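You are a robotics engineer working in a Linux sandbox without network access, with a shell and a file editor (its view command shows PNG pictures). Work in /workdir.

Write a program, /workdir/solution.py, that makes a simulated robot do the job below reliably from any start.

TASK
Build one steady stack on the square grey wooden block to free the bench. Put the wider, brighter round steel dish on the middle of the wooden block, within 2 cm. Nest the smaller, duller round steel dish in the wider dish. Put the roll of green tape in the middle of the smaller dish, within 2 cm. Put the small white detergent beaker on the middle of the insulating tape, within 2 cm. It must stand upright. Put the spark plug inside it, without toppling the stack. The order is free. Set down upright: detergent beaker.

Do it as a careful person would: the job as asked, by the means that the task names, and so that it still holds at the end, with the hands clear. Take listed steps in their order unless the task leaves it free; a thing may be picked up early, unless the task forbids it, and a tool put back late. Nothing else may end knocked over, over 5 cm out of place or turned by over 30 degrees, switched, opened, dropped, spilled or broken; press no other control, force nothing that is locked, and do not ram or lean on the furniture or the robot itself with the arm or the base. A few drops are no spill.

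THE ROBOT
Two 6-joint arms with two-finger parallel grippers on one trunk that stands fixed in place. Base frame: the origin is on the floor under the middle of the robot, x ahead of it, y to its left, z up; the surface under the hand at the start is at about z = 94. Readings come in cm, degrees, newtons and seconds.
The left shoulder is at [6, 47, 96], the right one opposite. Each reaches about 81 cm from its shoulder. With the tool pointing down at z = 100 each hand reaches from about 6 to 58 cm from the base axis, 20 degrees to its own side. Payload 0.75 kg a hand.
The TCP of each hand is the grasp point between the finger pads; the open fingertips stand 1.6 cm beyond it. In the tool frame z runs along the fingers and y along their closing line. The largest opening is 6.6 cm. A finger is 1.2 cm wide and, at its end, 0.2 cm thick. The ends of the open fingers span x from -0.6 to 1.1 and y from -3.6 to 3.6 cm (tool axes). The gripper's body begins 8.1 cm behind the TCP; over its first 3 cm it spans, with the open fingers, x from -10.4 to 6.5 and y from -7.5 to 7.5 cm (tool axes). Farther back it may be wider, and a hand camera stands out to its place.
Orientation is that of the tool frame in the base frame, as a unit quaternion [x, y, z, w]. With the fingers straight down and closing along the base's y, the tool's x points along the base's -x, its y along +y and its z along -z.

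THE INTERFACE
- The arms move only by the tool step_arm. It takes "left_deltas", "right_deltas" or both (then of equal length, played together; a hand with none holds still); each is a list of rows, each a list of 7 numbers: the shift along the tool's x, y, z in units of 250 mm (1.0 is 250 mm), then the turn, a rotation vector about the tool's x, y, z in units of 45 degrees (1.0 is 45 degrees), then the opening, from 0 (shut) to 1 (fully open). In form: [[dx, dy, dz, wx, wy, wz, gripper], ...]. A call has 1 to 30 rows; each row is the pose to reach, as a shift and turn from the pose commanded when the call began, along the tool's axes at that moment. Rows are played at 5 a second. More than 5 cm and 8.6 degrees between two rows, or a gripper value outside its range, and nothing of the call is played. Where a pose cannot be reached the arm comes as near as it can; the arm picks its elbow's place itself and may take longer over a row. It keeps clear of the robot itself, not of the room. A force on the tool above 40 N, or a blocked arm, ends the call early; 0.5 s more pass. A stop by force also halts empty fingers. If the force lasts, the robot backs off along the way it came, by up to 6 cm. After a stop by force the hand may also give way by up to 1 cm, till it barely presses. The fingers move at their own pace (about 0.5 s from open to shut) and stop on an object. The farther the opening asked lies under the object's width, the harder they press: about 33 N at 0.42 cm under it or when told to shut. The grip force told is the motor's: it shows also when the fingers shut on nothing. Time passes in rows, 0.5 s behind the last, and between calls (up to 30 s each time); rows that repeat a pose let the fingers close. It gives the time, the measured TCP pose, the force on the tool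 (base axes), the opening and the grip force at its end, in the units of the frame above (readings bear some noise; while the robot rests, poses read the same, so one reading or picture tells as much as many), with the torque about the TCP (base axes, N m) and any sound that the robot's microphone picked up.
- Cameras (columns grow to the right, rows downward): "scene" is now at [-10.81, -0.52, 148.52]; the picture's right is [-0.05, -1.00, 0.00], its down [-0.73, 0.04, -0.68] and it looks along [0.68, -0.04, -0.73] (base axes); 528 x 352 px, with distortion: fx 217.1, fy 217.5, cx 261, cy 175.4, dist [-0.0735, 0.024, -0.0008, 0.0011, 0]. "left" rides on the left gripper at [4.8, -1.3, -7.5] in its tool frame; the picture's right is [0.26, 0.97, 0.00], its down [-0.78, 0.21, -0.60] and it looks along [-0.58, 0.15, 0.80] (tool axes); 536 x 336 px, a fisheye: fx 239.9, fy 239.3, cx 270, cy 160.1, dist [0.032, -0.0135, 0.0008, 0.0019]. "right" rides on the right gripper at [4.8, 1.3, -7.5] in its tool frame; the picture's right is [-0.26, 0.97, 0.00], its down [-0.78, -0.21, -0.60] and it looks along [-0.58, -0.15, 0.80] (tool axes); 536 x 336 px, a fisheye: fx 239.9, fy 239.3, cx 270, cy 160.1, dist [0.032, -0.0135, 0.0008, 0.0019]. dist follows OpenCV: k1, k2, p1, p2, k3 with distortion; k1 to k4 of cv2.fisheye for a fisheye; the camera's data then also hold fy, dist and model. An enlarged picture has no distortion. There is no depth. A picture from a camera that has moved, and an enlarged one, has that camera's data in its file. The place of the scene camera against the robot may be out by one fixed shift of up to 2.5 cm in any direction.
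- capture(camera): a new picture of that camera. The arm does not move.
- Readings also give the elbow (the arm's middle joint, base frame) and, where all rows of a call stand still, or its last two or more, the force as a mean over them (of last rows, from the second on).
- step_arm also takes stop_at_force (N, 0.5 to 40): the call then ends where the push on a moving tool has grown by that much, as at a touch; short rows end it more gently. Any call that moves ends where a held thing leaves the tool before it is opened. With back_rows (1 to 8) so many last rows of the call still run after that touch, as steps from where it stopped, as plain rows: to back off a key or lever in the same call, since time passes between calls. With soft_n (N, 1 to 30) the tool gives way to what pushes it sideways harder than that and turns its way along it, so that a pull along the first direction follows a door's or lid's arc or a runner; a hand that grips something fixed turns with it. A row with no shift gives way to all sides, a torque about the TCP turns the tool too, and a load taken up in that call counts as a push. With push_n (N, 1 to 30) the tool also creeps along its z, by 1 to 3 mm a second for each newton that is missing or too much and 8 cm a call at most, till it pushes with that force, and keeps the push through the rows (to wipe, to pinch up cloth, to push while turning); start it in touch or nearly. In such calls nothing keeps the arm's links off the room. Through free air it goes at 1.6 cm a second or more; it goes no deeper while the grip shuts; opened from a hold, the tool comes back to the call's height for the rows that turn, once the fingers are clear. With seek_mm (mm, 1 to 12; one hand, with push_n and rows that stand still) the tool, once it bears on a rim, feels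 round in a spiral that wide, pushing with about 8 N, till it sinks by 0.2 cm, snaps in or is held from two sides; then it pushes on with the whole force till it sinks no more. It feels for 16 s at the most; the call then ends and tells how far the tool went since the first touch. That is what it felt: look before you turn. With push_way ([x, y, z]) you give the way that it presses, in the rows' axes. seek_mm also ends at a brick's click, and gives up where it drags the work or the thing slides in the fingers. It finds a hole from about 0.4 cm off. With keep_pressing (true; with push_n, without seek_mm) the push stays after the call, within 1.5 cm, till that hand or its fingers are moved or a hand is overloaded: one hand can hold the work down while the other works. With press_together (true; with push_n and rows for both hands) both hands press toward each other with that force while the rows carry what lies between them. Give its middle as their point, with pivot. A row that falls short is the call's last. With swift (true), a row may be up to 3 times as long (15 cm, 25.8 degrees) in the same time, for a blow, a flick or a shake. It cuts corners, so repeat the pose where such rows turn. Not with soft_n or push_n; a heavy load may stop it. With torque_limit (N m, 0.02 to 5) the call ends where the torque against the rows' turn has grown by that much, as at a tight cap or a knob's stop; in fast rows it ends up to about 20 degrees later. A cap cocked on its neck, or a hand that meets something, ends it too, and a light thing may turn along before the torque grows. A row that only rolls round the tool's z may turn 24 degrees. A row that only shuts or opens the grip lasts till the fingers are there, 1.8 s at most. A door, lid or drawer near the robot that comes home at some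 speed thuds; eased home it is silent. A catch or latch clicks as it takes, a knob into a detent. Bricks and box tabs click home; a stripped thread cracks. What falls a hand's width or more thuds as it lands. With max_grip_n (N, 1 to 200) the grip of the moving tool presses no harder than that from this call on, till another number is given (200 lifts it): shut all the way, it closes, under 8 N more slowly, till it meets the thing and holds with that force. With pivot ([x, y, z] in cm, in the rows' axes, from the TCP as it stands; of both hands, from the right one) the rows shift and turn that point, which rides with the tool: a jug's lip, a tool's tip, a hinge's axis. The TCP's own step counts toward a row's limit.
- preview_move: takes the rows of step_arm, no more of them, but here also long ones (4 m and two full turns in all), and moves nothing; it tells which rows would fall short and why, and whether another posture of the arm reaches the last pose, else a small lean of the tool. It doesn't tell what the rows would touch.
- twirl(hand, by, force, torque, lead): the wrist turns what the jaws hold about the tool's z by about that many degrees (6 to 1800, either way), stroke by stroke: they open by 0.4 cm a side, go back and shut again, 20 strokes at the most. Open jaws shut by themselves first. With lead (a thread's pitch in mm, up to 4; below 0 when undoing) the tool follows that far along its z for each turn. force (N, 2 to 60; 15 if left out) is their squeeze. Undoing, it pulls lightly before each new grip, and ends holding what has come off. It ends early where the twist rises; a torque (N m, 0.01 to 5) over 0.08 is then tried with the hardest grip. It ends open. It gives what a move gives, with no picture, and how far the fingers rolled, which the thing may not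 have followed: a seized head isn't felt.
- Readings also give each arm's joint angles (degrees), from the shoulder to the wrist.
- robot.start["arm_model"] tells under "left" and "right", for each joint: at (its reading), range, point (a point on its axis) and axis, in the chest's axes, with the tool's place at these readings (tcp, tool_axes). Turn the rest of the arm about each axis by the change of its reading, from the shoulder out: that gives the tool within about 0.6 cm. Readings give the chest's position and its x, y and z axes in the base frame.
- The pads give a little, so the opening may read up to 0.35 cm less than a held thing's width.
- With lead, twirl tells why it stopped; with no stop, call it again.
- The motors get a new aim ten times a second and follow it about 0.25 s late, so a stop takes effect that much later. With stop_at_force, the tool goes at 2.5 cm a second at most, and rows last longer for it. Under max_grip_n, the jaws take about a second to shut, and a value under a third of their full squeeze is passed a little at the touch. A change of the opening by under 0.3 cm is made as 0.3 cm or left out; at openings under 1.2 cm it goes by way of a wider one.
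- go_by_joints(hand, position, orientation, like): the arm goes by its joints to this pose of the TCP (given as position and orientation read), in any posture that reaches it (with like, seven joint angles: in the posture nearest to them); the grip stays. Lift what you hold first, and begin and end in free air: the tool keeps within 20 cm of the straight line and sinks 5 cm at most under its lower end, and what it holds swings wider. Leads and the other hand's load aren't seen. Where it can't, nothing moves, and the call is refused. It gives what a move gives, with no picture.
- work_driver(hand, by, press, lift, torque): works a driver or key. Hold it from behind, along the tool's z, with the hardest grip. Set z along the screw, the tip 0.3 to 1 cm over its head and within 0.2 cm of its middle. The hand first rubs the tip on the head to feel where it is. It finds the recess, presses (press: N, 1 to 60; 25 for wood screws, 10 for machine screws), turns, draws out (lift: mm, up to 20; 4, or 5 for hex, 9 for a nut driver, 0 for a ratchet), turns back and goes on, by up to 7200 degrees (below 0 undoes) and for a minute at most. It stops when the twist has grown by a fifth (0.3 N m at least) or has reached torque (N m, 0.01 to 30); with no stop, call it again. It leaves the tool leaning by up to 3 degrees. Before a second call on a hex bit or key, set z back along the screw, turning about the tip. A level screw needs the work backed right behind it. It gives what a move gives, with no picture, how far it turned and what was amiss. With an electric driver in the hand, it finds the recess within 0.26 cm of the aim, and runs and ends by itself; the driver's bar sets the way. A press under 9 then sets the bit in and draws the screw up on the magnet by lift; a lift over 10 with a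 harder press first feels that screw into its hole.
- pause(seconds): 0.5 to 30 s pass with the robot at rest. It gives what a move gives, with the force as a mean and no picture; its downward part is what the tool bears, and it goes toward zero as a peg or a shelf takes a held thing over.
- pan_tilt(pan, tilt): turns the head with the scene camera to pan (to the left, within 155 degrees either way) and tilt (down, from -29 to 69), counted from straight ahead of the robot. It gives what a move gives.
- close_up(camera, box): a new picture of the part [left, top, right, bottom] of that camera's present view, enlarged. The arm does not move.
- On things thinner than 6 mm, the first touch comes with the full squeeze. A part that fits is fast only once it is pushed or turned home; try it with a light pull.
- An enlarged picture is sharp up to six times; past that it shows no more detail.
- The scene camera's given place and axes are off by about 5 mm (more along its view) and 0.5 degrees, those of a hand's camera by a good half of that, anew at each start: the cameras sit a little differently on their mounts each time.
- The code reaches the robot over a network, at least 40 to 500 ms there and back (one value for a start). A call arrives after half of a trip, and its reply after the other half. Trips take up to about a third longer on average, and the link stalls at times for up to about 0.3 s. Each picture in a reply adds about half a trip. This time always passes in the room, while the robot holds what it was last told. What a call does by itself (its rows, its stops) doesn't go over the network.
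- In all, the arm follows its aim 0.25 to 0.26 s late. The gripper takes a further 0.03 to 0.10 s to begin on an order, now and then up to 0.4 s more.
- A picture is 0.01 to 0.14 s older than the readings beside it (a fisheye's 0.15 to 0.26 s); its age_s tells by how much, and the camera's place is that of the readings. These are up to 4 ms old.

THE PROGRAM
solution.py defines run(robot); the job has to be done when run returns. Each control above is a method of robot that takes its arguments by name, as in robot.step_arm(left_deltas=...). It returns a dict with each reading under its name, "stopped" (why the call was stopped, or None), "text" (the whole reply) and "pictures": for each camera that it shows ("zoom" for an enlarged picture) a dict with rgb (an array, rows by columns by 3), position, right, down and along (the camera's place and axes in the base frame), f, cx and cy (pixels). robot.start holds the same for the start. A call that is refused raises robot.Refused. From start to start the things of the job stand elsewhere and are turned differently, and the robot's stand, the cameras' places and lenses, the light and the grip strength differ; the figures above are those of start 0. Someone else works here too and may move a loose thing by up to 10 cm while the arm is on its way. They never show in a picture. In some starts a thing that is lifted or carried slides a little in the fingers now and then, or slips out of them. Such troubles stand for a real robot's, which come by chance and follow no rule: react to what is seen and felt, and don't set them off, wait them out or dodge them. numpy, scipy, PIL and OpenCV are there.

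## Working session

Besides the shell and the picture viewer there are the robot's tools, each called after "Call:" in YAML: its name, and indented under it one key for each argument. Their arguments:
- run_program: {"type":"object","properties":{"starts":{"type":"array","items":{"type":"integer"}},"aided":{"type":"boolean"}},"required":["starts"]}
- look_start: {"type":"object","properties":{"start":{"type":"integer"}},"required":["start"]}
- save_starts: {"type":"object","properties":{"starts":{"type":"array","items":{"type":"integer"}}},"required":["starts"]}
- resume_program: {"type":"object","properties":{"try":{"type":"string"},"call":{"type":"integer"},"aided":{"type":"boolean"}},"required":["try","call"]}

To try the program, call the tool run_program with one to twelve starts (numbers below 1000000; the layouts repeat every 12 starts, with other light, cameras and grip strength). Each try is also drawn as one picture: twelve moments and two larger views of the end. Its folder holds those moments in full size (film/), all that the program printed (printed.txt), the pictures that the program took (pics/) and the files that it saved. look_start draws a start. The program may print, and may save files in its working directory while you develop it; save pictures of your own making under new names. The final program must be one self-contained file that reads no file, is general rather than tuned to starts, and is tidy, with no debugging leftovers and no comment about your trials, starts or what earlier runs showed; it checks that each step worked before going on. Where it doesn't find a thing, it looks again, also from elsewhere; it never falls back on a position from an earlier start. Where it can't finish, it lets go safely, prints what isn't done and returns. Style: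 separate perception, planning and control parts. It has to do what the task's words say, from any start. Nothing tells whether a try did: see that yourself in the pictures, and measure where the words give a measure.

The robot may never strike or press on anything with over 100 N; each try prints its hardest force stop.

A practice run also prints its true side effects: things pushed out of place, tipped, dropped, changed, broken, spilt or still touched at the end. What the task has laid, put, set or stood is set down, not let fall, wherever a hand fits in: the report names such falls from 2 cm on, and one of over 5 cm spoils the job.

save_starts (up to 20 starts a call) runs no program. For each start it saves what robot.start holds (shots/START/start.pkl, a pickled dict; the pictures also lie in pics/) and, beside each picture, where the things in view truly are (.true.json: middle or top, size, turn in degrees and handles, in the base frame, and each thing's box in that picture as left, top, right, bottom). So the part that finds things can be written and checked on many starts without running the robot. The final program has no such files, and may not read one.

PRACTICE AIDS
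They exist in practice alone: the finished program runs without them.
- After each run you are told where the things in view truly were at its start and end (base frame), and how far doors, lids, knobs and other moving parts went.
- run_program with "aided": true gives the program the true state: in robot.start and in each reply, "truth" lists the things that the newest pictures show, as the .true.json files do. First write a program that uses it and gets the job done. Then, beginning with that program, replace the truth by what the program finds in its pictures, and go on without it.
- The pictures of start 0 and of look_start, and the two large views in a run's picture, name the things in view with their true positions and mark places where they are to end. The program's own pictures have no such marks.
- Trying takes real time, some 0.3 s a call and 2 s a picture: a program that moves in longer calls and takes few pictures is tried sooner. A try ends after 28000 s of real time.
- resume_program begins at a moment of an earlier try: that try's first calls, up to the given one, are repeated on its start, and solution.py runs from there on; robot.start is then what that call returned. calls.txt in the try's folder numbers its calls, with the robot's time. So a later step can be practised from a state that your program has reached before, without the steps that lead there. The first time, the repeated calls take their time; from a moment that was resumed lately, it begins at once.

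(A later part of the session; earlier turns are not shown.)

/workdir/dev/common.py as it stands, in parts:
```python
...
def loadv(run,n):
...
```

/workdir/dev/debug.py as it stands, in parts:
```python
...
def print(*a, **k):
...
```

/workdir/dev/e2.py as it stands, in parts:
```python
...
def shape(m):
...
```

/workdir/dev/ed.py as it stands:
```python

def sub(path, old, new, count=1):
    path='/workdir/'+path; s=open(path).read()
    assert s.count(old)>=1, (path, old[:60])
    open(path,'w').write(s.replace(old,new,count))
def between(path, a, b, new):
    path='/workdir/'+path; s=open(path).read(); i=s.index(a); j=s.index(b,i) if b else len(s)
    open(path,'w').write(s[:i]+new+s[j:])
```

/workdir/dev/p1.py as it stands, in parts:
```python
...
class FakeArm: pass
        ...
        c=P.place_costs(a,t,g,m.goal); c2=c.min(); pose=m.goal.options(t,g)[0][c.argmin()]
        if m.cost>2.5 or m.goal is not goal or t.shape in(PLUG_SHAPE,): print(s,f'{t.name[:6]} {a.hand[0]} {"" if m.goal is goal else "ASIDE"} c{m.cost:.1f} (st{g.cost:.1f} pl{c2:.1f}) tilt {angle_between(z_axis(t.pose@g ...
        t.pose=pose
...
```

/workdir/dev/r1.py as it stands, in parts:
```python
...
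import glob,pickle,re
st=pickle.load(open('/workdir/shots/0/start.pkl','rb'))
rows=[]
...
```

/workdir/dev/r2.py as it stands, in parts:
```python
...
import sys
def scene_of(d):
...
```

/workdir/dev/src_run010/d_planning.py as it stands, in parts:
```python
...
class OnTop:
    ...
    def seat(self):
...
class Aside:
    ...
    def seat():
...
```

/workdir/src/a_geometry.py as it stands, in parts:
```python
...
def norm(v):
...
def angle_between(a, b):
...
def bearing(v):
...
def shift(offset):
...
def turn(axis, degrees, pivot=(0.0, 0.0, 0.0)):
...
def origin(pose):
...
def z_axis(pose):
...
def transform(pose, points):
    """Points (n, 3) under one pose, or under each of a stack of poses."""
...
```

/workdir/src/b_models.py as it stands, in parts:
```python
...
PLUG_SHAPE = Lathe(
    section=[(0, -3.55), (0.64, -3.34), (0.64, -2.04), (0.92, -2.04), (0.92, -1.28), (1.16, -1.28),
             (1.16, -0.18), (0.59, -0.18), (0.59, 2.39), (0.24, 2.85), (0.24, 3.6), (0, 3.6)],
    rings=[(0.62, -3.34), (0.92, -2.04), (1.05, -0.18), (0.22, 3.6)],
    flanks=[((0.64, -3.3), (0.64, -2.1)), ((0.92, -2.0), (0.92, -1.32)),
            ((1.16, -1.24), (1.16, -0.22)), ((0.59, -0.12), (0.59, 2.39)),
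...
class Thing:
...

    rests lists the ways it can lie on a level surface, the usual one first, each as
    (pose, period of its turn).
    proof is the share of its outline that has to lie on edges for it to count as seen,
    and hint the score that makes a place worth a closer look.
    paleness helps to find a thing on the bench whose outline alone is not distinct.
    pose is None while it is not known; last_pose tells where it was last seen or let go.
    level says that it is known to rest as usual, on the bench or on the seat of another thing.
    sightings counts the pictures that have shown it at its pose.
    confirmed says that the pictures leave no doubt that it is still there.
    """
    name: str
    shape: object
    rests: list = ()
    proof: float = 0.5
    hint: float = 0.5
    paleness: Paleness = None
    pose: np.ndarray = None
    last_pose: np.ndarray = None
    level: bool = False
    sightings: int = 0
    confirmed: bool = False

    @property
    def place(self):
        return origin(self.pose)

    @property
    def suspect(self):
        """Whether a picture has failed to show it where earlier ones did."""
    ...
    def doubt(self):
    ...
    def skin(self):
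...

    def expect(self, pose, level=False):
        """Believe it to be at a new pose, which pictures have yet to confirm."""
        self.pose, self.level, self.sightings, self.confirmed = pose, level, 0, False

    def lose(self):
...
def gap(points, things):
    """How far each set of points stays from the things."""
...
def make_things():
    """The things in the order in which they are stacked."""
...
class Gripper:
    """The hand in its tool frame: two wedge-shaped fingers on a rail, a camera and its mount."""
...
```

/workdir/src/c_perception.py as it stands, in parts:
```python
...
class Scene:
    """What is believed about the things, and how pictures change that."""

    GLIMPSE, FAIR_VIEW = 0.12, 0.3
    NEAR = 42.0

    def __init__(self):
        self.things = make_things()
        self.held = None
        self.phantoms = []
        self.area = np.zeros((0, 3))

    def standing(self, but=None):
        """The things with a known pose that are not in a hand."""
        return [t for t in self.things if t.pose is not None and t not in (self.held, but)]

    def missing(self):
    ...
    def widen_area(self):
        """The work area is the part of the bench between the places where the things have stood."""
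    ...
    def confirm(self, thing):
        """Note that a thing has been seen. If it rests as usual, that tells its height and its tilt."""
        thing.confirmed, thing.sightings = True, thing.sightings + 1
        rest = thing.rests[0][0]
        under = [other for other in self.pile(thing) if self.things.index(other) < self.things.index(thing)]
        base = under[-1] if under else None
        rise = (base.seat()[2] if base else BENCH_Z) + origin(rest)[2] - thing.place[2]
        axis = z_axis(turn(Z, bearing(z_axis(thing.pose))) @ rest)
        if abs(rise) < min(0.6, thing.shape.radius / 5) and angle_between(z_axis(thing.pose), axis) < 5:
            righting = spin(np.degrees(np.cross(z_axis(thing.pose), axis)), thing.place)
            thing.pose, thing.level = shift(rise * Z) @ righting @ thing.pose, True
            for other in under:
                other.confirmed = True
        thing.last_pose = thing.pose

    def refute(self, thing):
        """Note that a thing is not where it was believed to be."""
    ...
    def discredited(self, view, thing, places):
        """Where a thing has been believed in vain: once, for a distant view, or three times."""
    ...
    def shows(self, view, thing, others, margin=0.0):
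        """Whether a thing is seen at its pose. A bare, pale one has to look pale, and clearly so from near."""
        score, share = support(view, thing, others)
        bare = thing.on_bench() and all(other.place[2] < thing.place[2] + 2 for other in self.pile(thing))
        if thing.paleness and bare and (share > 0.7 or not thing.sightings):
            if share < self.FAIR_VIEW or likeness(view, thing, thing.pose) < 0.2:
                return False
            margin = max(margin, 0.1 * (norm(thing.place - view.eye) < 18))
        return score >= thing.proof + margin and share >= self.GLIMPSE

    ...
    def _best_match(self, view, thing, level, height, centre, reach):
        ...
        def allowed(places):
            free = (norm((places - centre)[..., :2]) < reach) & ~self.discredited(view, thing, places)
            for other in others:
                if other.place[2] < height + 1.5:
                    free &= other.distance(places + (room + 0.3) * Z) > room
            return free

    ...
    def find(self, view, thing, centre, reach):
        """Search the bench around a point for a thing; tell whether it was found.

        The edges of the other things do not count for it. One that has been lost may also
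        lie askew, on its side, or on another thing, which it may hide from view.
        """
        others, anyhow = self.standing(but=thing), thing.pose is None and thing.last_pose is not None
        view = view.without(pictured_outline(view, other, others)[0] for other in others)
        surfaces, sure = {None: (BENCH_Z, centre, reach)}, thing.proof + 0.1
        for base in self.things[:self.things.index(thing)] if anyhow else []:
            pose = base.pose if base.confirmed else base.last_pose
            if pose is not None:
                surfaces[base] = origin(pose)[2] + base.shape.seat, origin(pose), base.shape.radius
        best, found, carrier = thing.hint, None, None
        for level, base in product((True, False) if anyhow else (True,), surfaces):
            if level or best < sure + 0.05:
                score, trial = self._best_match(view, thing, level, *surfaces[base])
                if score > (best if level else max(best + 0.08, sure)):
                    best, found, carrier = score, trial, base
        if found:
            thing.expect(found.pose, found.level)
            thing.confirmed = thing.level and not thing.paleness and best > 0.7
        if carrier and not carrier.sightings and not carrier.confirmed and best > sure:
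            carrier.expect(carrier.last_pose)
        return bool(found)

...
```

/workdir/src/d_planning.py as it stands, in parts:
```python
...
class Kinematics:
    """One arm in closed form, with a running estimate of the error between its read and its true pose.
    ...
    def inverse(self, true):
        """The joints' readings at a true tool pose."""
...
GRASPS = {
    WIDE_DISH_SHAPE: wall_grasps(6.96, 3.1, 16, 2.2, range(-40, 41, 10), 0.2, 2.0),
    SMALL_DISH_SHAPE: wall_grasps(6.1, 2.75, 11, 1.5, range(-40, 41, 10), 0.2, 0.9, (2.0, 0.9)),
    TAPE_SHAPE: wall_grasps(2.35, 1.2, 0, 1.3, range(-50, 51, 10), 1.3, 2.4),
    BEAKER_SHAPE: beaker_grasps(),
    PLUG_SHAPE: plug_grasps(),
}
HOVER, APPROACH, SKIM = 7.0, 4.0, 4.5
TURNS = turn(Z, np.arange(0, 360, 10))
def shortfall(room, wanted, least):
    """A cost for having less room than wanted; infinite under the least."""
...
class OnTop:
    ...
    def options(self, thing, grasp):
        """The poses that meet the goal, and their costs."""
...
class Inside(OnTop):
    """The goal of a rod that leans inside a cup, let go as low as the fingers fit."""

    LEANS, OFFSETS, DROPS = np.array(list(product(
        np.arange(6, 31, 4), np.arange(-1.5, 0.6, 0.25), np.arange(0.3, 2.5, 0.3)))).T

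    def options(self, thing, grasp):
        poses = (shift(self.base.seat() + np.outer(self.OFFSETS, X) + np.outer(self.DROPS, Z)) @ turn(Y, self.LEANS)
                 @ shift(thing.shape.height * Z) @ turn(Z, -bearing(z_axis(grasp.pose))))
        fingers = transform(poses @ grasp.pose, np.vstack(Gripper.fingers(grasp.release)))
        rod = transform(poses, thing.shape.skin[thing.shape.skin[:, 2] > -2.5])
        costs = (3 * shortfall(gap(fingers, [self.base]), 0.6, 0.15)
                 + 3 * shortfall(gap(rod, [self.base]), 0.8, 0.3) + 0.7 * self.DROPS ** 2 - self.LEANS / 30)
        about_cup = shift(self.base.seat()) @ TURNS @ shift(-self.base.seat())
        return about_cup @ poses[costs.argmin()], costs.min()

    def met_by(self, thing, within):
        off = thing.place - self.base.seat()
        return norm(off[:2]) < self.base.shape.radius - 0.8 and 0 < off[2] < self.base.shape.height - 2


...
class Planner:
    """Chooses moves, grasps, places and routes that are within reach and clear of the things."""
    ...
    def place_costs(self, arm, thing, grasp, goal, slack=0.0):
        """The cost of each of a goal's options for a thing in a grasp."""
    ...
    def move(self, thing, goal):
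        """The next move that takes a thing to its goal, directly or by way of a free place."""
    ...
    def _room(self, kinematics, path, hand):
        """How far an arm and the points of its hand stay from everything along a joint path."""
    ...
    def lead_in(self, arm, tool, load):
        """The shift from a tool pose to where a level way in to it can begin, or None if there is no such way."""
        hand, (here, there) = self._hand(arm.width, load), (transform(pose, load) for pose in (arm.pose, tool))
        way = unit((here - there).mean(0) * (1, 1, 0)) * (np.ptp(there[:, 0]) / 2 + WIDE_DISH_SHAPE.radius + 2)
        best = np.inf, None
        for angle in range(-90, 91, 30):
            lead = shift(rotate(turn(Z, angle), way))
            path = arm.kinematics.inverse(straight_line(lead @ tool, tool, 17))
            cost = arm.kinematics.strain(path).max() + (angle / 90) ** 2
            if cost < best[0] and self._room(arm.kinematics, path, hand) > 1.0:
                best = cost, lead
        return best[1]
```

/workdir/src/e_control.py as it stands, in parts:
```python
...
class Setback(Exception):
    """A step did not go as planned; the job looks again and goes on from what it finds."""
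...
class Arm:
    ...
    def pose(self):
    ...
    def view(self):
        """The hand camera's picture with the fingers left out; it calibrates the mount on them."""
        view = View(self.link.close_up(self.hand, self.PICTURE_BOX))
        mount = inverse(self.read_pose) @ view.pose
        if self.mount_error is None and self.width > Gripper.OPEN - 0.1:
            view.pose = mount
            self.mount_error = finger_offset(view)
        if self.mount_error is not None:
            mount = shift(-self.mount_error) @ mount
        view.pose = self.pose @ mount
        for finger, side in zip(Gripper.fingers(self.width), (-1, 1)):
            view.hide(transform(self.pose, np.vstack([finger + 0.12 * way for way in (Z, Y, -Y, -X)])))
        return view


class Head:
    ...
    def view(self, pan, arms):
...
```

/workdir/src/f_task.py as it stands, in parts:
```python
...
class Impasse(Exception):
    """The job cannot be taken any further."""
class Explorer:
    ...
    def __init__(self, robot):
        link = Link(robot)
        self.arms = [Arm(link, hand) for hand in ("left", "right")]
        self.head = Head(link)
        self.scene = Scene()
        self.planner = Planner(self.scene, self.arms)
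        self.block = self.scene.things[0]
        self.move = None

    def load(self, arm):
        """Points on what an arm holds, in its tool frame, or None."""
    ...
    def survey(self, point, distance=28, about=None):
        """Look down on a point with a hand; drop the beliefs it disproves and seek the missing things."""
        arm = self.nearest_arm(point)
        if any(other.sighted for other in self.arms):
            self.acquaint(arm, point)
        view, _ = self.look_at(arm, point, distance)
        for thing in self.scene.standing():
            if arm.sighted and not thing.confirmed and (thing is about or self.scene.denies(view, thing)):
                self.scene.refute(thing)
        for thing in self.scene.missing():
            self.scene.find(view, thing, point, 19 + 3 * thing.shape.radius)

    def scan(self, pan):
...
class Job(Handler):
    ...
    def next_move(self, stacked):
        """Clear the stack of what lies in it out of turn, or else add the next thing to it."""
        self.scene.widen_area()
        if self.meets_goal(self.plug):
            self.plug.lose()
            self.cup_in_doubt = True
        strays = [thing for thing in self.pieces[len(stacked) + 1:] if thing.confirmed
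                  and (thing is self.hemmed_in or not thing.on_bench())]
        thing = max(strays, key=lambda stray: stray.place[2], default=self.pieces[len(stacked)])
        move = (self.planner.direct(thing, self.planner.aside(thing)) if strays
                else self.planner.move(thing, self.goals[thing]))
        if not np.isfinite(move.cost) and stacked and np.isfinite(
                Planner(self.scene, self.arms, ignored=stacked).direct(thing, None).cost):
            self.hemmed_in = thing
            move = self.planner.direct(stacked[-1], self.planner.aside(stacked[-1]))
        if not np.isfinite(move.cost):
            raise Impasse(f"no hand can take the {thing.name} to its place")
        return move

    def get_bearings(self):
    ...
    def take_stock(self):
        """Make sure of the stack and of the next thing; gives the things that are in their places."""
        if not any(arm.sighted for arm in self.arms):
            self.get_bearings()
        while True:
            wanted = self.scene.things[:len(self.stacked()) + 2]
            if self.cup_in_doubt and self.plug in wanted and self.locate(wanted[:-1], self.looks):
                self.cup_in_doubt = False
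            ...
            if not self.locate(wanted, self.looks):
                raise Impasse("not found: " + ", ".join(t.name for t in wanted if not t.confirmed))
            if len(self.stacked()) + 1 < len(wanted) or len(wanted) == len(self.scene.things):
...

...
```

```bash
cd /workdir && cat > dev/p4.py <<'EOF'
from p1 import *
from r2 import scene_of
run=sys.argv[1]
st=pickle.load(open(f'/workdir/shots/0/start.pkl','rb'))
for n in map(int,sys.argv[2:]):
    v,d=loadv(run,n); sc=scene_of(d); sc.widen_area()
    a=FakeArm(); a.hand=d['hand']; a.kinematics=Kinematics(st,a.hand); a.kinematics.error=d['error']
    P=Planner(sc,[a]); t=sc.things[5]; sc.held=t; goal=Inside(sc.things[4])
    g=replace(GRASPS[PLUG_SHAPE][0],pose=d['grasp'])
    poses,extra=goal.options(t,g)
    out=[]
    for slack in (0,.3,.6,1.0):
        c=P.place_costs(a,t,g,goal,slack); out.append(f'{c.min():.1f}@{c.argmin()}({np.isfinite(c).sum()})')
    k=c.argmin()
    print(n,origin(g.pose),z_axis(g.pose),'extra %.1f'%extra,'lean %.0f'%angle_between(z_axis(poses[0]),Z),*out,np.round(a.kinematics.inverse(poses[k]@g.pose)), sc.things[4].place)
EOF
cd dev && python3 p4.py 018_start144 40 41 42 43 54 55 56 57; sed -n 255,276p ../runs/018_start144/log.txt | sed -E 's/ trail [^]]*\]//' | cut -c1-200
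```

```text
40 [-0.59  0.01  2.63] [ 0.88 -0.   -0.47] extra 1.6 lean 26 inf@0(0) inf@0(0) inf@0(0) inf@0(0) [-77.  62.   0.  35. 104. -66.] [ 29.67  -8.46 102.7 ]
41 [-0.39 -0.08  2.6 ] [ 0.89  0.02 -0.46] extra 1.9 lean 26 inf@0(0) 3.1@29(2) 2.9@29(2) 2.8@29(2) [-67.  45.  27.  -3.  69.   1.] [ 29.64  -8.55 102.7 ]
42 [-0.39 -0.09  2.59] [ 0.89  0.02 -0.46] extra 1.9 lean 26 inf@0(0) 3.2@29(1) 2.9@29(1) 2.9@29(1) [-66.  45.  27.  -4.  69.   2.] [ 29.64  -8.58 102.7 ]
43 [-0.4  -0.08  2.63] [ 0.88  0.02 -0.47] extra 1.8 lean 26 inf@0(0) inf@0(0) inf@0(0) inf@0(0) [-77.  62.   0.  35. 104. -65.] [ 29.64  -8.58 102.7 ]
54 [-0.36 -0.08  2.75] [ 0.88 -0.   -0.47] extra 1.6 lean 22 2.8@29(4) 2.3@29(5) 2.1@29(5) 2.1@29(5) [-67.  42.  33.  -4.  63.   1.] [ 29.65  -8.63 102.7 ]
55 [-0.31 -0.07  2.81] [ 0.89  0.01 -0.45] extra 1.8 lean 22 2.8@29(5) 2.3@29(5) 2.1@29(5) 2.1@29(5) [-67.  41.  36.  -4.  61.   2.] [ 29.62  -8.61 102.7 ]
56 [-0.31 -0.07  2.85] [ 0.88  0.01 -0.47] extra 1.4 lean 26 inf@0(0) inf@0(0) inf@0(0) inf@0(0) [-77.  62.   0.  35. 104. -64.] [ 29.62  -8.61 102.7 ]
57 [-0.42  0.03  2.9 ] [ 0.85 -0.02 -0.53] extra 0.8 lean 26 inf@0(0) inf@0(0) inf@0(0) inf@0(0) [-76.  61.   0.  31. 105. -66.] [ 29.62  -8.61 102.7 ]
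     + wooden 0.95@0.21 err[-0.22  1.48 -0.  ] tilt0/0
     H spark  0.66@0.77 err[-0.16  1.62  0.11] tilt94/3 grasp [-0.39 -0.08  2.6 ] [ 0.89  0.02 -0.46]
== place spark plug Inside
  c117 t209 l to [ 29.9   -9.3  118.65] miss [-0.16  0.07  0.06] 0.6 F[-3.  8. -1.] w0.99 
#41 look c118 2.2s jump [-0.09 -0.14 -0.1   0.19  0.23  0.37]
     - wide d 0.95@0.11 err[-0.19  1.68  0.  ] tilt0/0
     + small  0.87@0.21 err[-0.06  1.55  0.05] tilt0/0
     + beaker 0.93@0.88 err[-0.16  1.55 -0.05] tilt0/0
     H spark  0.71@0.75 err[-0.15  1.57 -0.01] tilt9/82 grasp [-0.39 -0.09  2.59] [ 0.89  0.02 -0.46]
  c119 t212 l to [ 29.85  -9.38 114.13] miss [-0.09 -0.12 -0.38] 0.5 F[-3.  3.  2.] w0.99 
  c120 t213 l to [ 29.85  -9.38 114.13] miss [-0.01 -0.12 -0.22] 0.2 F[  9. -21.   8.] w0.99 
  c121 t214 l to [ 29.85  -9.38 114.13] miss [-0.01 -0.08 -0.81] 0.6 F[ 12. -27.  10.] w0.99 
#42 look c122 1.9s jump [ 0.01 -0.02  0.06  0.04 -0.04 -0.01]
     + wide d 0.95@0.19 err[-0.2  1.7  0. ] tilt0/0
     + small  0.85@0.43 err[-0.03  1.52  0.05] tilt0/0
     + tape 0.85@0.34 err[-0.14  1.62  0.05] tilt0/0
     + beaker 0.92@0.87 err[-0.16  1.52 -0.05] tilt0/0
     H spark  0.74@0.61 err[-0.08  1.59  0.05] tilt16/75 grasp [-0.4  -0.08  2.63] [ 0.88  0.02 -0.47]
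!! setback the spark plug has shifted in the hand
  c123 grip (0.0,) w0.99 f26.7 moved [0. 0. 0.] F[ 10. -27.  10.] 
  c124 t219 l to [ 28.96  -7.35 120.27] miss [-0.11  0.09  0.15] 0.3 F[  9. -21.  11.] w0.99 
== place spark plug Inside
```

```bash
cd /workdir && cp -r src dev/src_run018 && cat > /tmp/e.py <<'EOF'
import sys; sys.path.insert(0,'/workdir/dev')
from ed import *
sub('src/d_planning.py','''    LEANS, OFFSETS, DROPS = np.array(list(product(
        np.arange(6, 31, 4), np.arange(-1.5, 0.6, 0.25), np.arange(0.3, 2.5, 0.3)))).T

    def options(self, thing, grasp):
        poses = (shift(self.base.seat() + np.outer(self.OFFSETS, X) + np.outer(self.DROPS, Z)) @ turn(Y, self.LEANS)
                 @ shift(thing.shape.height * Z) @ turn(Z, -bearing(z_axis(grasp.pose))))
        fingers = transform(poses @ grasp.pose, np.vstack(Gripper.fingers(grasp.release)))
        rod = transform(poses, thing.shape.skin[thing.shape.skin[:, 2] > -2.5])
        costs = (3 * shortfall(gap(fingers, [self.base]), 0.6, 0.15)
                 + 3 * shortfall(gap(rod, [self.base]), 0.8, 0.3) + 0.7 * self.DROPS ** 2 - self.LEANS / 30)
        about_cup = shift(self.base.seat()) @ TURNS @ shift(-self.base.seat())
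        return about_cup @ poses[costs.argmin()], costs.min()
''','''    LEANS = np.arange(6, 31, 4)[:, None]
    OFFSETS, DROPS = np.array(list(product(np.arange(-1.5, 0.6, 0.25), np.arange(0.3, 2.5, 0.3)))).T

    def options(self, thing, grasp):
        feet = self.base.seat() + np.outer(self.OFFSETS, X) + np.outer(self.DROPS, Z)
        poses = (shift(feet) @ turn(Y, self.LEANS) @ shift(thing.shape.height * Z)
                 @ turn(Z, -bearing(z_axis(grasp.pose))))
        fingers = transform(poses @ grasp.pose, np.vstack(Gripper.fingers(grasp.release)))
        rod = transform(poses, thing.shape.skin[thing.shape.skin[:, 2] > -2.5])
        costs = (3 * shortfall(gap(fingers, [self.base]), 0.6, 0.15)
                 + 3 * shortfall(gap(rod, [self.base]), 0.8, 0.3) + 0.7 * self.DROPS ** 2 - self.LEANS / 30)
        best = poses[np.arange(len(poses)), costs.argmin(1)]
        about_cup = shift(self.base.seat()) @ TURNS @ shift(-self.base.seat())
        return (about_cup @ best[:, None]).reshape(-1, 4, 4), np.repeat(costs.min(1), len(TURNS))
''')
EOF
python3 /tmp/e.py; cd dev; sed -i "s/'extra %.1f'%extra,'lean %.0f'%angle_between(z_axis(poses\[0\]),Z)/np.round(extra[::36],1),'lean %.0f'%angle_between(z_axis(poses[k]),Z)/" p4.py; python3 p4.py 018_start144 40 41 42 43 54 55 56 57; sed -i 's/if m.cost>2.5 or/if True or/' p1.py; ls ../shots; python3 p1.py 0 1 2 3 4 5 6 7 8 9 10 11
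```

```text
40 [-0.59  0.01  2.63] [ 0.88 -0.   -0.47] [3.  2.5 2.  1.8 1.6 1.6 1.8] lean 18 2.6@137(39) 2.1@137(39) 1.9@137(39) 1.9@137(39) [-66.  37.  43.  -4.  54.   1.] [ 29.67  -8.46 102.7 ]
41 [-0.39 -0.08  2.6 ] [ 0.89  0.02 -0.46] [3.1 2.9 2.5 2.1 2.2 1.9 3. ] lean 18 2.9@137(40) 2.4@137(42) 2.2@137(42) 2.1@137(42) [-67.  37.  44.  -4.  52.   2.] [ 29.64  -8.55 102.7 ]
42 [-0.39 -0.09  2.59] [ 0.89  0.02 -0.46] [3.2 2.9 2.6 2.3 2.2 1.9 3. ] lean 18 3.2@137(39) 2.6@137(41) 2.4@137(41) 2.3@137(41) [-66.  37.  44.  -4.  53.   3.] [ 29.64  -8.58 102.7 ]
43 [-0.4  -0.08  2.63] [ 0.88  0.02 -0.47] [3.  2.6 2.3 2.  2.1 1.8 2.9] lean 18 2.8@137(39) 2.3@137(40) 2.1@137(40) 2.1@137(40) [-66.  37.  43.  -4.  53.   3.] [ 29.64  -8.58 102.7 ]
54 [-0.36 -0.08  2.75] [ 0.88 -0.   -0.47] [2.6 2.4 2.  1.8 1.6 1.7 4. ] lean 18 2.7@103(38) 2.2@103(39) 2.0@137(39) 1.9@137(39) [-66.  38.  42.  -4.  55.   1.] [ 29.65  -8.63 102.7 ]
55 [-0.31 -0.07  2.81] [ 0.89  0.01 -0.45] [2.6 2.3 2.1 1.8 1.8 2.  inf] lean 18 2.6@138(40) 2.1@138(42) 1.9@138(42) 1.9@138(42) [-69.  37.  43.   7.  53. -13.] [ 29.62  -8.61 102.7 ]
56 [-0.31 -0.07  2.85] [ 0.88  0.01 -0.47] [2.3 2.  1.9 1.7 1.5 1.4 6.2] lean 18 2.3@137(39) 1.9@137(40) 1.8@137(40) 1.8@137(40) [-66.  37.  43.  -4.  54.   3.] [ 29.62  -8.61 102.7 ]
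57 [-0.42  0.03  2.9 ] [ 0.85 -0.02 -0.53] [2.1 1.4 1.3 1.1 0.9 0.8 3.3] lean 18 2.1@137(29) 1.6@137(30) 1.4@137(30) 1.4@137(30) [-66.  41.  35.  -4.  61.   1.] [ 29.62  -8.61 102.7 ]
0
1
10
11
12
13
14
15
16
17
18
19
2
3
4
5
6
7
8
9
0 wide d r  c0.0 (st0.0 pl0.0) tilt 16/16 camx -0.0 [21, 23, 81, 6, 91, 112] [73, 25, 68, -16, 87, 4] 0.1s 
0 small  l  c2.5 (st0.2 pl2.3) tilt 23/23 camx 0.3 [-56, 30, 73, 21, 87, 93] [-67, 42, 41, -10, 76, -124] 0.3s 
0 tape r  c2.6 (st0.2 pl0.8) tilt 20/20 camx -0.3 [48, 53, 35, 1, 72, -2] [65, 27, 66, -19, 82, 77] 0.1s 
0 beaker r  c0.0 (st0.0 pl0.0) tilt 30/30 camx -0.5 [32, 33, 65, 25, 64, -56] [68, 17, 70, -28, 82, 70] 0.1s 
0 spark  l  c3.5 (st0.3 pl2.9) tilt 20/48 camx -0.7 [-54, 27, 80, 11, 56, 147] [-66, 38, 44, -4, 50, 5] 0.4s ([0.1, -0.3, 5.1], 22)
1 wide d l  c0.7 (st0.2 pl0.0) tilt 25/25 camx -0.3 [-60, 53, 34, 12, 70, -68] [-20, 27, 68, -26, 84, 49] 0.1s 
1 small  l  c1.7 (st0.0 pl1.7) tilt 11/11 camx -0.0 [-6, 33, 66, -5, 91, 61] [-25, 24, 66, -11, 92, 15] 0.4s 
1 tape l  c2.3 (st0.1 pl0.7) tilt 10/10 camx -0.2 [-30, 52, 36, -7, 99, 138] [-33, 20, 73, -8, 92, 127] 0.2s 
1 beaker l  c0.2 (st0.0 pl0.0) tilt 30/30 camx -0.5 [-53, 46, 43, 26, 76, -62] [-28, 7, 82, -25, 73, 56] 0.1s 
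1 spark  l  c4.4 (st0.3 pl2.6) tilt 20/44 camx -0.7 [-25, 49, 44, 18, 95, 65] [-54, 3, 89, 39, 64, -64] 0.5s ([0.3, 0.0, 5.0], 26)
2 wide d r  c0.0 (st0.0 pl0.0) tilt 16/16 camx -0.0 [18, -11, 119, -16, 66, -19] [65, 23, 71, -15, 92, 25] 0.1s 
2 small  r  c1.9 (st0.0 pl1.7) tilt 11/11 camx -0.0 [61, 45, 45, -4, 79, -69] [60, 24, 66, -10, 95, 30] 0.4s 
2 tape r  c0.7 (st0.0 pl0.5) tilt 0/0 camx -0.0 [32, 38, 59, 0, 83, 86] [45, 18, 76, 0, 86, 125] 0.2s 
2 beaker r  c0.0 (st0.0 pl0.0) tilt 30/30 camx -0.5 [9, 20, 83, 31, 72, -85] [62, 17, 71, -30, 98, 100] 0.1s 
2 spark  r ASIDE c7.3 (st0.2 pl5.6) tilt 15/15 camx -0.3 [38, 48, 44, 14, 82, -67] [22, 9, 102, -14, 75, 117] 4.9s ([36.2, -38.1, 95.2], 90)
2 spark  r  c2.6 (st0.1 pl1.8) tilt 28/40 camx -0.6 [-6, 6, 109, 30, 70, 72] [64, 2, 89, -37, 73, 70] 0.5s ([0.3, 0.0, 4.8], 22)
3 wide d l  c1.0 (st0.6 pl0.0) tilt 34/34 camx -0.5 [-56, 53, 37, -21, 63, 71] [-43, 8, 96, -22, 49, 72] 0.1s 
3 small  l  c1.7 (st0.0 pl1.7) tilt 11/11 camx -0.0 [2, 32, 67, -10, 85, 20] [-35, 24, 67, -9, 83, -34] 0.3s 
3 tape l  c0.7 (st0.1 pl0.6) tilt 10/10 camx 0.2 [-23, 39, 59, -8, 76, -123] [-42, 28, 63, -8, 84, -122] 0.2s 
3 beaker l  c0.2 (st0.0 pl0.0) tilt 30/30 camx -0.5 [-26, 48, 40, -25, 76, 58] [-39, 19, 68, -16, 68, 34] 0.1s 
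3 spark  l  c4.0 (st0.3 pl2.6) tilt 22/44 camx -0.7 [-24, 53, 37, 22, 89, 64] [-58, 20, 69, 39, 69, -65] 0.4s ([0.3, 0.0, 5.0], 26)
4 wide d l  c0.1 (st0.0 pl0.0) tilt 16/16 camx 0.0 [-62, 48, 41, 2, 75, 82] [-43, 9, 89, -8, 67, 119] 0.1s 
4 small  l  c1.7 (st0.0 pl1.7) tilt 11/11 camx -0.0 [-22, 28, 74, -2, 90, 80] [-37, 25, 66, -11, 86, -17] 0.4s 
4 tape l  c0.6 (st0.0 pl0.5) tilt 0/0 camx -0.0 [-29, 42, 53, 0, 85, -39] [-49, 27, 64, 0, 89, -99] 0.2s 
4 beaker l  c0.6 (st0.2 pl0.0) tilt 40/40 camx -0.6 [-29, 52, 35, -38, 81, 75] [-33, 22, 67, -39, 82, 79] 0.1s 
4 spark  l  c3.9 (st0.3 pl2.6) tilt 20/44 camx -0.7 [-10, 30, 76, -21, 71, -96] [-64, 17, 73, 41, 72, -71] 0.4s ([0.3, 0.0, 5.0], 26)
5 wide d l  c0.1 (st0.0 pl0.0) tilt 16/16 camx -0.0 [-58, 40, 54, 1, 69, -92] [-33, 28, 64, -16, 90, 7] 0.1s 
5 small  l  c1.7 (st0.0 pl1.7) tilt 11/11 camx -0.0 [-12, 32, 67, -7, 90, 52] [-37, 24, 67, -11, 88, -6] 0.4s 
5 tape l  c0.5 (st0.0 pl0.5) tilt 0/0 camx -0.0 [-30, 41, 55, 0, 84, -56] [-47, 25, 67, 0, 88, -47] 0.2s 
5 beaker l  c0.2 (st0.0 pl0.0) tilt 30/30 camx -0.5 [-33, 45, 44, -22, 70, 48] [-58, 11, 78, 19, 68, -41] 0.1s 
5 spark  l  c3.4 (st0.1 pl1.8) tilt 28/40 camx -0.6 [-15, 19, 94, 9, 40, 163] [-64, 14, 75, 37, 74, -69] 0.5s ([0.3, 0.0, 4.8], 22)
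6 wide d l  c0.1 (st0.0 pl0.0) tilt 16/16 camx 0.0 [-60, 41, 54, 0, 69, 91] [-30, -8, 107, -9, 68, 123] 0.1s 
6 small  l  c1.7 (st0.0 pl1.7) tilt 11/11 camx -0.0 [-2, 23, 80, 5, 86, 116] [-24, 4, 92, -10, 80, -23] 0.4s 
6 tape l  c0.5 (st0.0 pl0.5) tilt 0/0 camx -0.0 [-12, 23, 82, 0, 75, 29] [-41, 17, 78, 0, 85, 119] 0.3s 
6 beaker l  c0.1 (st0.0 pl0.0) tilt 30/30 camx -0.5 [-22, 38, 56, -30, 80, 80] [-23, 13, 76, -30, 95, 95] 0.1s 
6 spark  l  c5.1 (st0.3 pl2.6) tilt 22/44 camx -0.7 [11, 48, 45, -21, 95, -41] [-56, -4, 96, 39, 65, -66] 4.6s ([0.3, 0.0, 5.0], 26)
7 wide d l  c0.0 (st0.0 pl0.0) tilt 16/16 camx -0.0 [3, 35, 63, -13, 73, -33] [14, 12, 86, 4, 98, 104] 0.1s 
7 small  l  c1.7 (st0.0 pl1.7) tilt 11/11 camx -0.0 [63, 25, 77, 6, 87, 123] [7, 2, 93, 7, 93, 127] 0.4s 
7 tape l  c0.5 (st0.0 pl0.5) tilt 0/0 camx -0.0 [27, 26, 78, 0, 76, 86] [18, -8, 104, 0, 84, 128] 0.3s 
7 beaker l  c0.0 (st0.0 pl0.0) tilt 30/30 camx -0.5 [30, 31, 67, -30, 86, 99] [-1, -18, 105, 30, 88, -81] 0.1s 
7 spark  l  c4.1 (st0.1 pl1.8) tilt 30/40 camx -0.6 [27, 29, 80, 26, 86, 78] [-7, -18, 106, 40, 89, -86] 0.5s ([0.1, 0.3, 4.8], 22)
8 wide d l  c0.1 (st0.0 pl0.0) tilt 16/16 camx -0.0 [-56, 48, 41, 2, 75, -99] [-29, 25, 69, -16, 89, 12] 0.1s 
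8 small  l  c1.7 (st0.0 pl1.7) tilt 11/11 camx -0.0 [-5, 20, 85, -5, 85, 62] [-34, 11, 84, -9, 79, -33] 0.4s 
8 tape l  c0.5 (st0.0 pl0.5) tilt 0/0 camx -0.0 [-27, 40, 56, 0, 84, -53] [-43, 21, 72, 0, 87, -33] 0.2s 
8 beaker l  c0.1 (st0.0 pl0.0) tilt 30/30 camx -0.5 [-34, 40, 53, -9, 58, 18] [-32, 20, 67, -30, 92, 87] 0.1s 
8 spark  l  c2.7 (st0.1 pl1.8) tilt 28/40 camx -0.6 [-27, 46, 51, 20, 102, 47] [-60, 8, 82, 36, 71, -67] 0.5s ([0.3, 0.0, 4.8], 22)
9 wide d l  c0.1 (st0.1 pl0.0) tilt 19/19 camx 0.2 [-67, 41, 55, 6, 67, 101] [-48, -2, 102, 0, 61, 120] 0.1s 
9 small  l  c1.7 (st0.0 pl1.7) tilt 11/11 camx -0.0 [3, 11, 96, -10, 78, 31] [-41, 8, 87, -8, 78, -40] 0.4s 
9 tape l  c0.6 (st0.0 pl0.5) tilt 0/0 camx -0.0 [-33, 36, 62, 0, 81, -63] [-55, 25, 66, 0, 88, 125] 0.3s 
9 beaker l  c0.1 (st0.0 pl0.0) tilt 30/30 camx -0.5 [-33, 36, 59, -28, 72, 69] [-47, 4, 86, -13, 63, 26] 0.1s 
9 spark  l  c3.9 (st0.3 pl2.6) tilt 22/44 camx -0.7 [-30, 10, 103, 8, 46, 134] [-70, 9, 82, 42, 75, -76] 0.4s ([0.3, 0.0, 5.0], 26)
10 wide d l  c1.7 (st0.6 pl0.0) tilt 34/34 camx -0.5 [-59, 57, 31, -14, 62, 56] [-52, -11, 114, 20, 48, -7] 0.1s 
10 small  l  c1.7 (st0.0 pl1.7) tilt 11/11 camx -0.0 [20, 2, 106, -12, 72, 4] [-15, 3, 93, -11, 82, -13] 0.4s 
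10 tape l  c0.6 (st0.0 pl0.5) tilt 0/0 camx 0.0 [-28, 46, 45, 0, 88, -1] [-30, 5, 92, 0, 83, 120] 0.2s 
10 beaker l  c0.0 (st0.0 pl0.0) tilt 30/30 camx -0.5 [-48, 34, 63, -7, 54, 15] [-15, 11, 77, -29, 98, 102] 0.1s 
10 spark  l ASIDE c5.9 (st0.0 pl5.8) tilt 10/0 camx 0.0 [-12, 40, 57, -7, 76, -44] [-40, 44, 49, 0, 86, 110] 4.4s ([46.8, 14.8, 95.2], 90)
10 spark  l  c2.6 (st0.1 pl1.8) tilt 28/40 camx -0.6 [-52, 39, 63, 29, 76, 92] [-45, -9, 99, 31, 63, -53] 0.5s ([0.3, 0.0, 4.8], 22)
11 wide d l  c0.0 (st0.0 pl0.0) tilt 16/16 camx -0.0 [-49, 35, 63, -12, 71, -41] [-23, 26, 67, -16, 89, 7] 0.1s 
11 small  l  c1.7 (st0.0 pl1.7) tilt 11/11 camx -0.0 [13, 23, 80, -11, 80, 18] [-28, 16, 78, -10, 81, -27] 0.4s 
11 tape l  c3.3 (st0.1 pl0.7) tilt 10/10 camx -0.2 [-31, 53, 35, -3, 83, 20] [-35, 22, 71, -4, 78, 25] 0.2s 
11 beaker l  c0.6 (st0.0 pl0.0) tilt 30/30 camx -0.5 [-52, 48, 40, 25, 75, -56] [-30, 12, 77, -24, 73, 54] 0.1s 
11 spark  l  c6.6 (st0.3 pl2.6) tilt 22/44 camx -0.7 [-20, 4, 110, -1, 44, 156] [-54, 9, 83, 39, 64, -64] 5.3s ([0.3, 0.0, 5.0], 26)
```

```bash
cd /workdir && cat > /tmp/e.py <<'EOF'
import sys; sys.path.insert(0,'/workdir/dev')
from ed import *
sub('src/d_planning.py','HOVER, APPROACH, SKIM = 7.0, 4.0, 4.5','HOVER, APPROACH, SKIM = 7.0, 4.0, 4.3')
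sub('src/d_planning.py','self._room(arm.kinematics, path, hand) > 1.0','self._room(arm.kinematics, path, hand) > 0.85')
# guesses
sub('src/b_models.py','''    sightings counts the pictures''','''    guess is the score of the search that found it, while no picture has confirmed that.
    sightings counts the pictures''')
sub('src/b_models.py','''    level: bool = False
''','''    level: bool = False
    guess: float = 0.0
''')
sub('src/b_models.py','''    def expect(self, pose, level=False):
        """Believe it to be at a new pose, which pictures have yet to confirm."""
        self.pose, self.level, self.sightings, self.confirmed = pose, level, 0, False
''','''    def expect(self, pose, level=False, guess=0.0):
        """Believe it to be at a new pose, which pictures have yet to confirm."""
        self.pose, self.level, self.guess = pose, level, guess
        self.sightings, self.confirmed = 0, False
''')
sub('src/c_perception.py','''    NEAR = 42.0

    def __init__(self):
        self.things = make_things()
''','''    NEAR, REACH = 42.0, 76.0

    def __init__(self, shoulders):
        self.shoulders = np.array(shoulders)
        self.things = make_things()
''')
sub('src/c_perception.py','''        thing.confirmed, thing.sightings = True, thing.sightings + 1
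''','''        thing.confirmed, thing.sightings, thing.guess = True, thing.sightings + 1, 0.0
''')
sub('src/c_perception.py','''        """Whether a thing is seen at its pose. A bare, pale one has to look pale, and clearly so from near."""
''','''        """Whether a thing is seen at its pose.

        A bare, pale one has to look pale, and to match well from near, or from afar the first time.
        """
''')
sub('src/c_perception.py','''            margin = max(margin, 0.1 * (norm(thing.place - view.eye) < 18))
''','''            distance = norm(thing.place - view.eye)
            margin = max(margin, 0.1 * (distance < 18 or distance > 33 and not thing.sightings))
''')
sub('src/c_perception.py','''            free = (norm((places - centre)[..., :2]) < reach) & ~self.discredited(view, thing, places)
''','''            free = (norm((places - centre)[..., :2]) < reach) & ~self.discredited(view, thing, places)
            free &= norm(places[..., None, :] - self.shoulders).min(-1) < self.REACH
''')
sub('src/c_perception.py','''        The edges of the other things do not count for it. One that has been lost may also
        lie askew, on its side, or on another thing, which it may hide from view.
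''','''        The edges of the other things do not count for it, and an earlier guess gives way only to
        a better one. A thing that has been lost may also lie askew, on its side, or on another
        thing, which it may hide from view.
''')
sub('src/c_perception.py','''        best, found, carrier = thing.hint, None, None
''','''        best, found, carrier = max(thing.guess, sure) if thing.guess else thing.hint, None, None
''')
sub('src/c_perception.py','''            thing.expect(found.pose, found.level)
            thing.confirmed = thing.level and not thing.paleness and best > 0.7
''','''            plain = found.level and not thing.paleness and best > 0.7
            thing.expect(found.pose, found.level, 0.0 if plain else best)
            thing.confirmed = plain
''')
sub('src/f_task.py','self.scene = Scene()','self.scene = Scene([arm.kinematics.shoulder for arm in self.arms])')
sub('src/f_task.py','''drop the beliefs it disproves and seek the missing things."""''','''drop the beliefs it disproves and seek the things in doubt."""''')
sub('src/f_task.py','''        for thing in self.scene.missing():
            self.scene.find(view, thing, point, 19 + 3 * thing.shape.radius)
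''','''        for thing in self.scene.things:
            if thing.pose is None or thing.guess:
                self.scene.find(view, thing, point, 19 + 3 * thing.shape.radius)
''')
sub('src/f_task.py','''        if not np.isfinite(move.cost):
            raise Impasse(f"no hand can take the {thing.name} to its place")
        return move
''','''        if np.isfinite(move.cost):
            return move
        if strays:
            raise Impasse(f"no hand can take the {thing.name} out of the way")
        self.scene.refute(thing)
        raise Setback(f"no hand can take the {thing.name} from where it seems to be")
''')
sub('src/f_task.py','raise Impasse("not found: " + ','raise Impasse("not found within reach: " + ')
EOF
python3 /tmp/e.py; grep -n "Scene()" dev/*.py | head -20; grep -n "\.confirmed = True\|confirmed = " src/*.py
```

```text
dev/b1.py:8:    sc=Scene(); sc.things=things
dev/p1.py:11:    sc=Scene()
dev/q1.py:6:    sc=Scene(); sc.things=things; plug=things[5]; plug.pose=None; others=sc.standing()
dev/q5.py:16:        v.pose=d['after']; sc=Scene()
dev/r2.py:4:    sc=Scene()
src/b_models.py:225:        self.sightings, self.confirmed = 0, False
src/c_perception.py:389:                other.confirmed = True
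src/c_perception.py:520:            thing.confirmed = plain
src/c_perception.py:537:            thing.confirmed = True
src/f_task.py:58:                thing.confirmed = False
src/f_task.py:85:            thing.confirmed = False
src/f_task.py:244:            goal.base.confirmed = False
```

```bash
cd /workdir && python3 - <<'EOF'
import sys; sys.path.insert(0,'/workdir/dev')
from ed import *
sub('src/f_task.py','if thing.pose is None or thing.guess:','if thing.pose is None or thing.guess and not thing.confirmed:')
sub('src/e_control.py','for finger, side in zip(Gripper.fingers(self.width), (-1, 1)):','for finger in Gripper.fingers(self.width):')
EOF
sed -i 's/Scene()/Scene([(6,47,96),(6,-47,96)])/' dev/*.py; ./build.sh debug; cd dev; python3 p1.py 0 10 | cut -c1-150
```

```text
2126 solution.py
0 wide d r  c0.0 (st0.0 pl0.0) tilt 16/16 camx -0.0 [21, 23, 81, 6, 91, 112] [73, 25, 68, -16, 87, 4] 0.2s 
0 small  l  c2.5 (st0.2 pl2.3) tilt 23/23 camx 0.3 [-56, 30, 73, 21, 87, 93] [-67, 42, 41, -10, 76, -124] 0.3s 
0 tape r  c2.6 (st0.2 pl0.8) tilt 20/20 camx -0.3 [48, 53, 35, 1, 72, -2] [65, 27, 66, -19, 82, 77] 0.2s 
0 beaker r  c0.0 (st0.0 pl0.0) tilt 30/30 camx -0.5 [32, 33, 65, 25, 64, -56] [68, 17, 70, -28, 82, 70] 0.1s 
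0 spark  l  c3.5 (st0.3 pl2.9) tilt 20/48 camx -0.7 [-54, 27, 80, 11, 56, 147] [-66, 38, 44, -4, 50, 5] 0.5s ([0.1, -0.3, 5.1], 22)
10 wide d l  c1.7 (st0.6 pl0.0) tilt 34/34 camx -0.5 [-59, 57, 31, -14, 62, 56] [-52, -11, 114, 20, 48, -7] 0.1s 
10 small  l  c1.7 (st0.0 pl1.7) tilt 11/11 camx -0.0 [20, 2, 106, -12, 72, 4] [-15, 3, 93, -11, 82, -13] 0.5s 
10 tape l  c0.6 (st0.0 pl0.5) tilt 0/0 camx 0.0 [-28, 46, 45, 0, 88, -1] [-30, 5, 92, 0, 83, 120] 0.2s 
10 beaker l  c0.0 (st0.0 pl0.0) tilt 30/30 camx -0.5 [-48, 34, 63, -7, 54, 15] [-15, 11, 77, -29, 98, 102] 0.1s 
10 spark  l ASIDE c5.9 (st0.0 pl5.8) tilt 10/0 camx 0.0 [-12, 40, 57, -7, 76, -44] [-40, 44, 49, 0, 86, 110] 4.5s ([46.8, 14.8, 95.2], 90)
10 spark  l  c2.6 (st0.1 pl1.8) tilt 28/40 camx -0.6 [-52, 39, 63, 29, 76, 92] [-45, -9, 99, 31, 63, -53] 0.5s ([0.3, 0.0, 4.8], 22)
```

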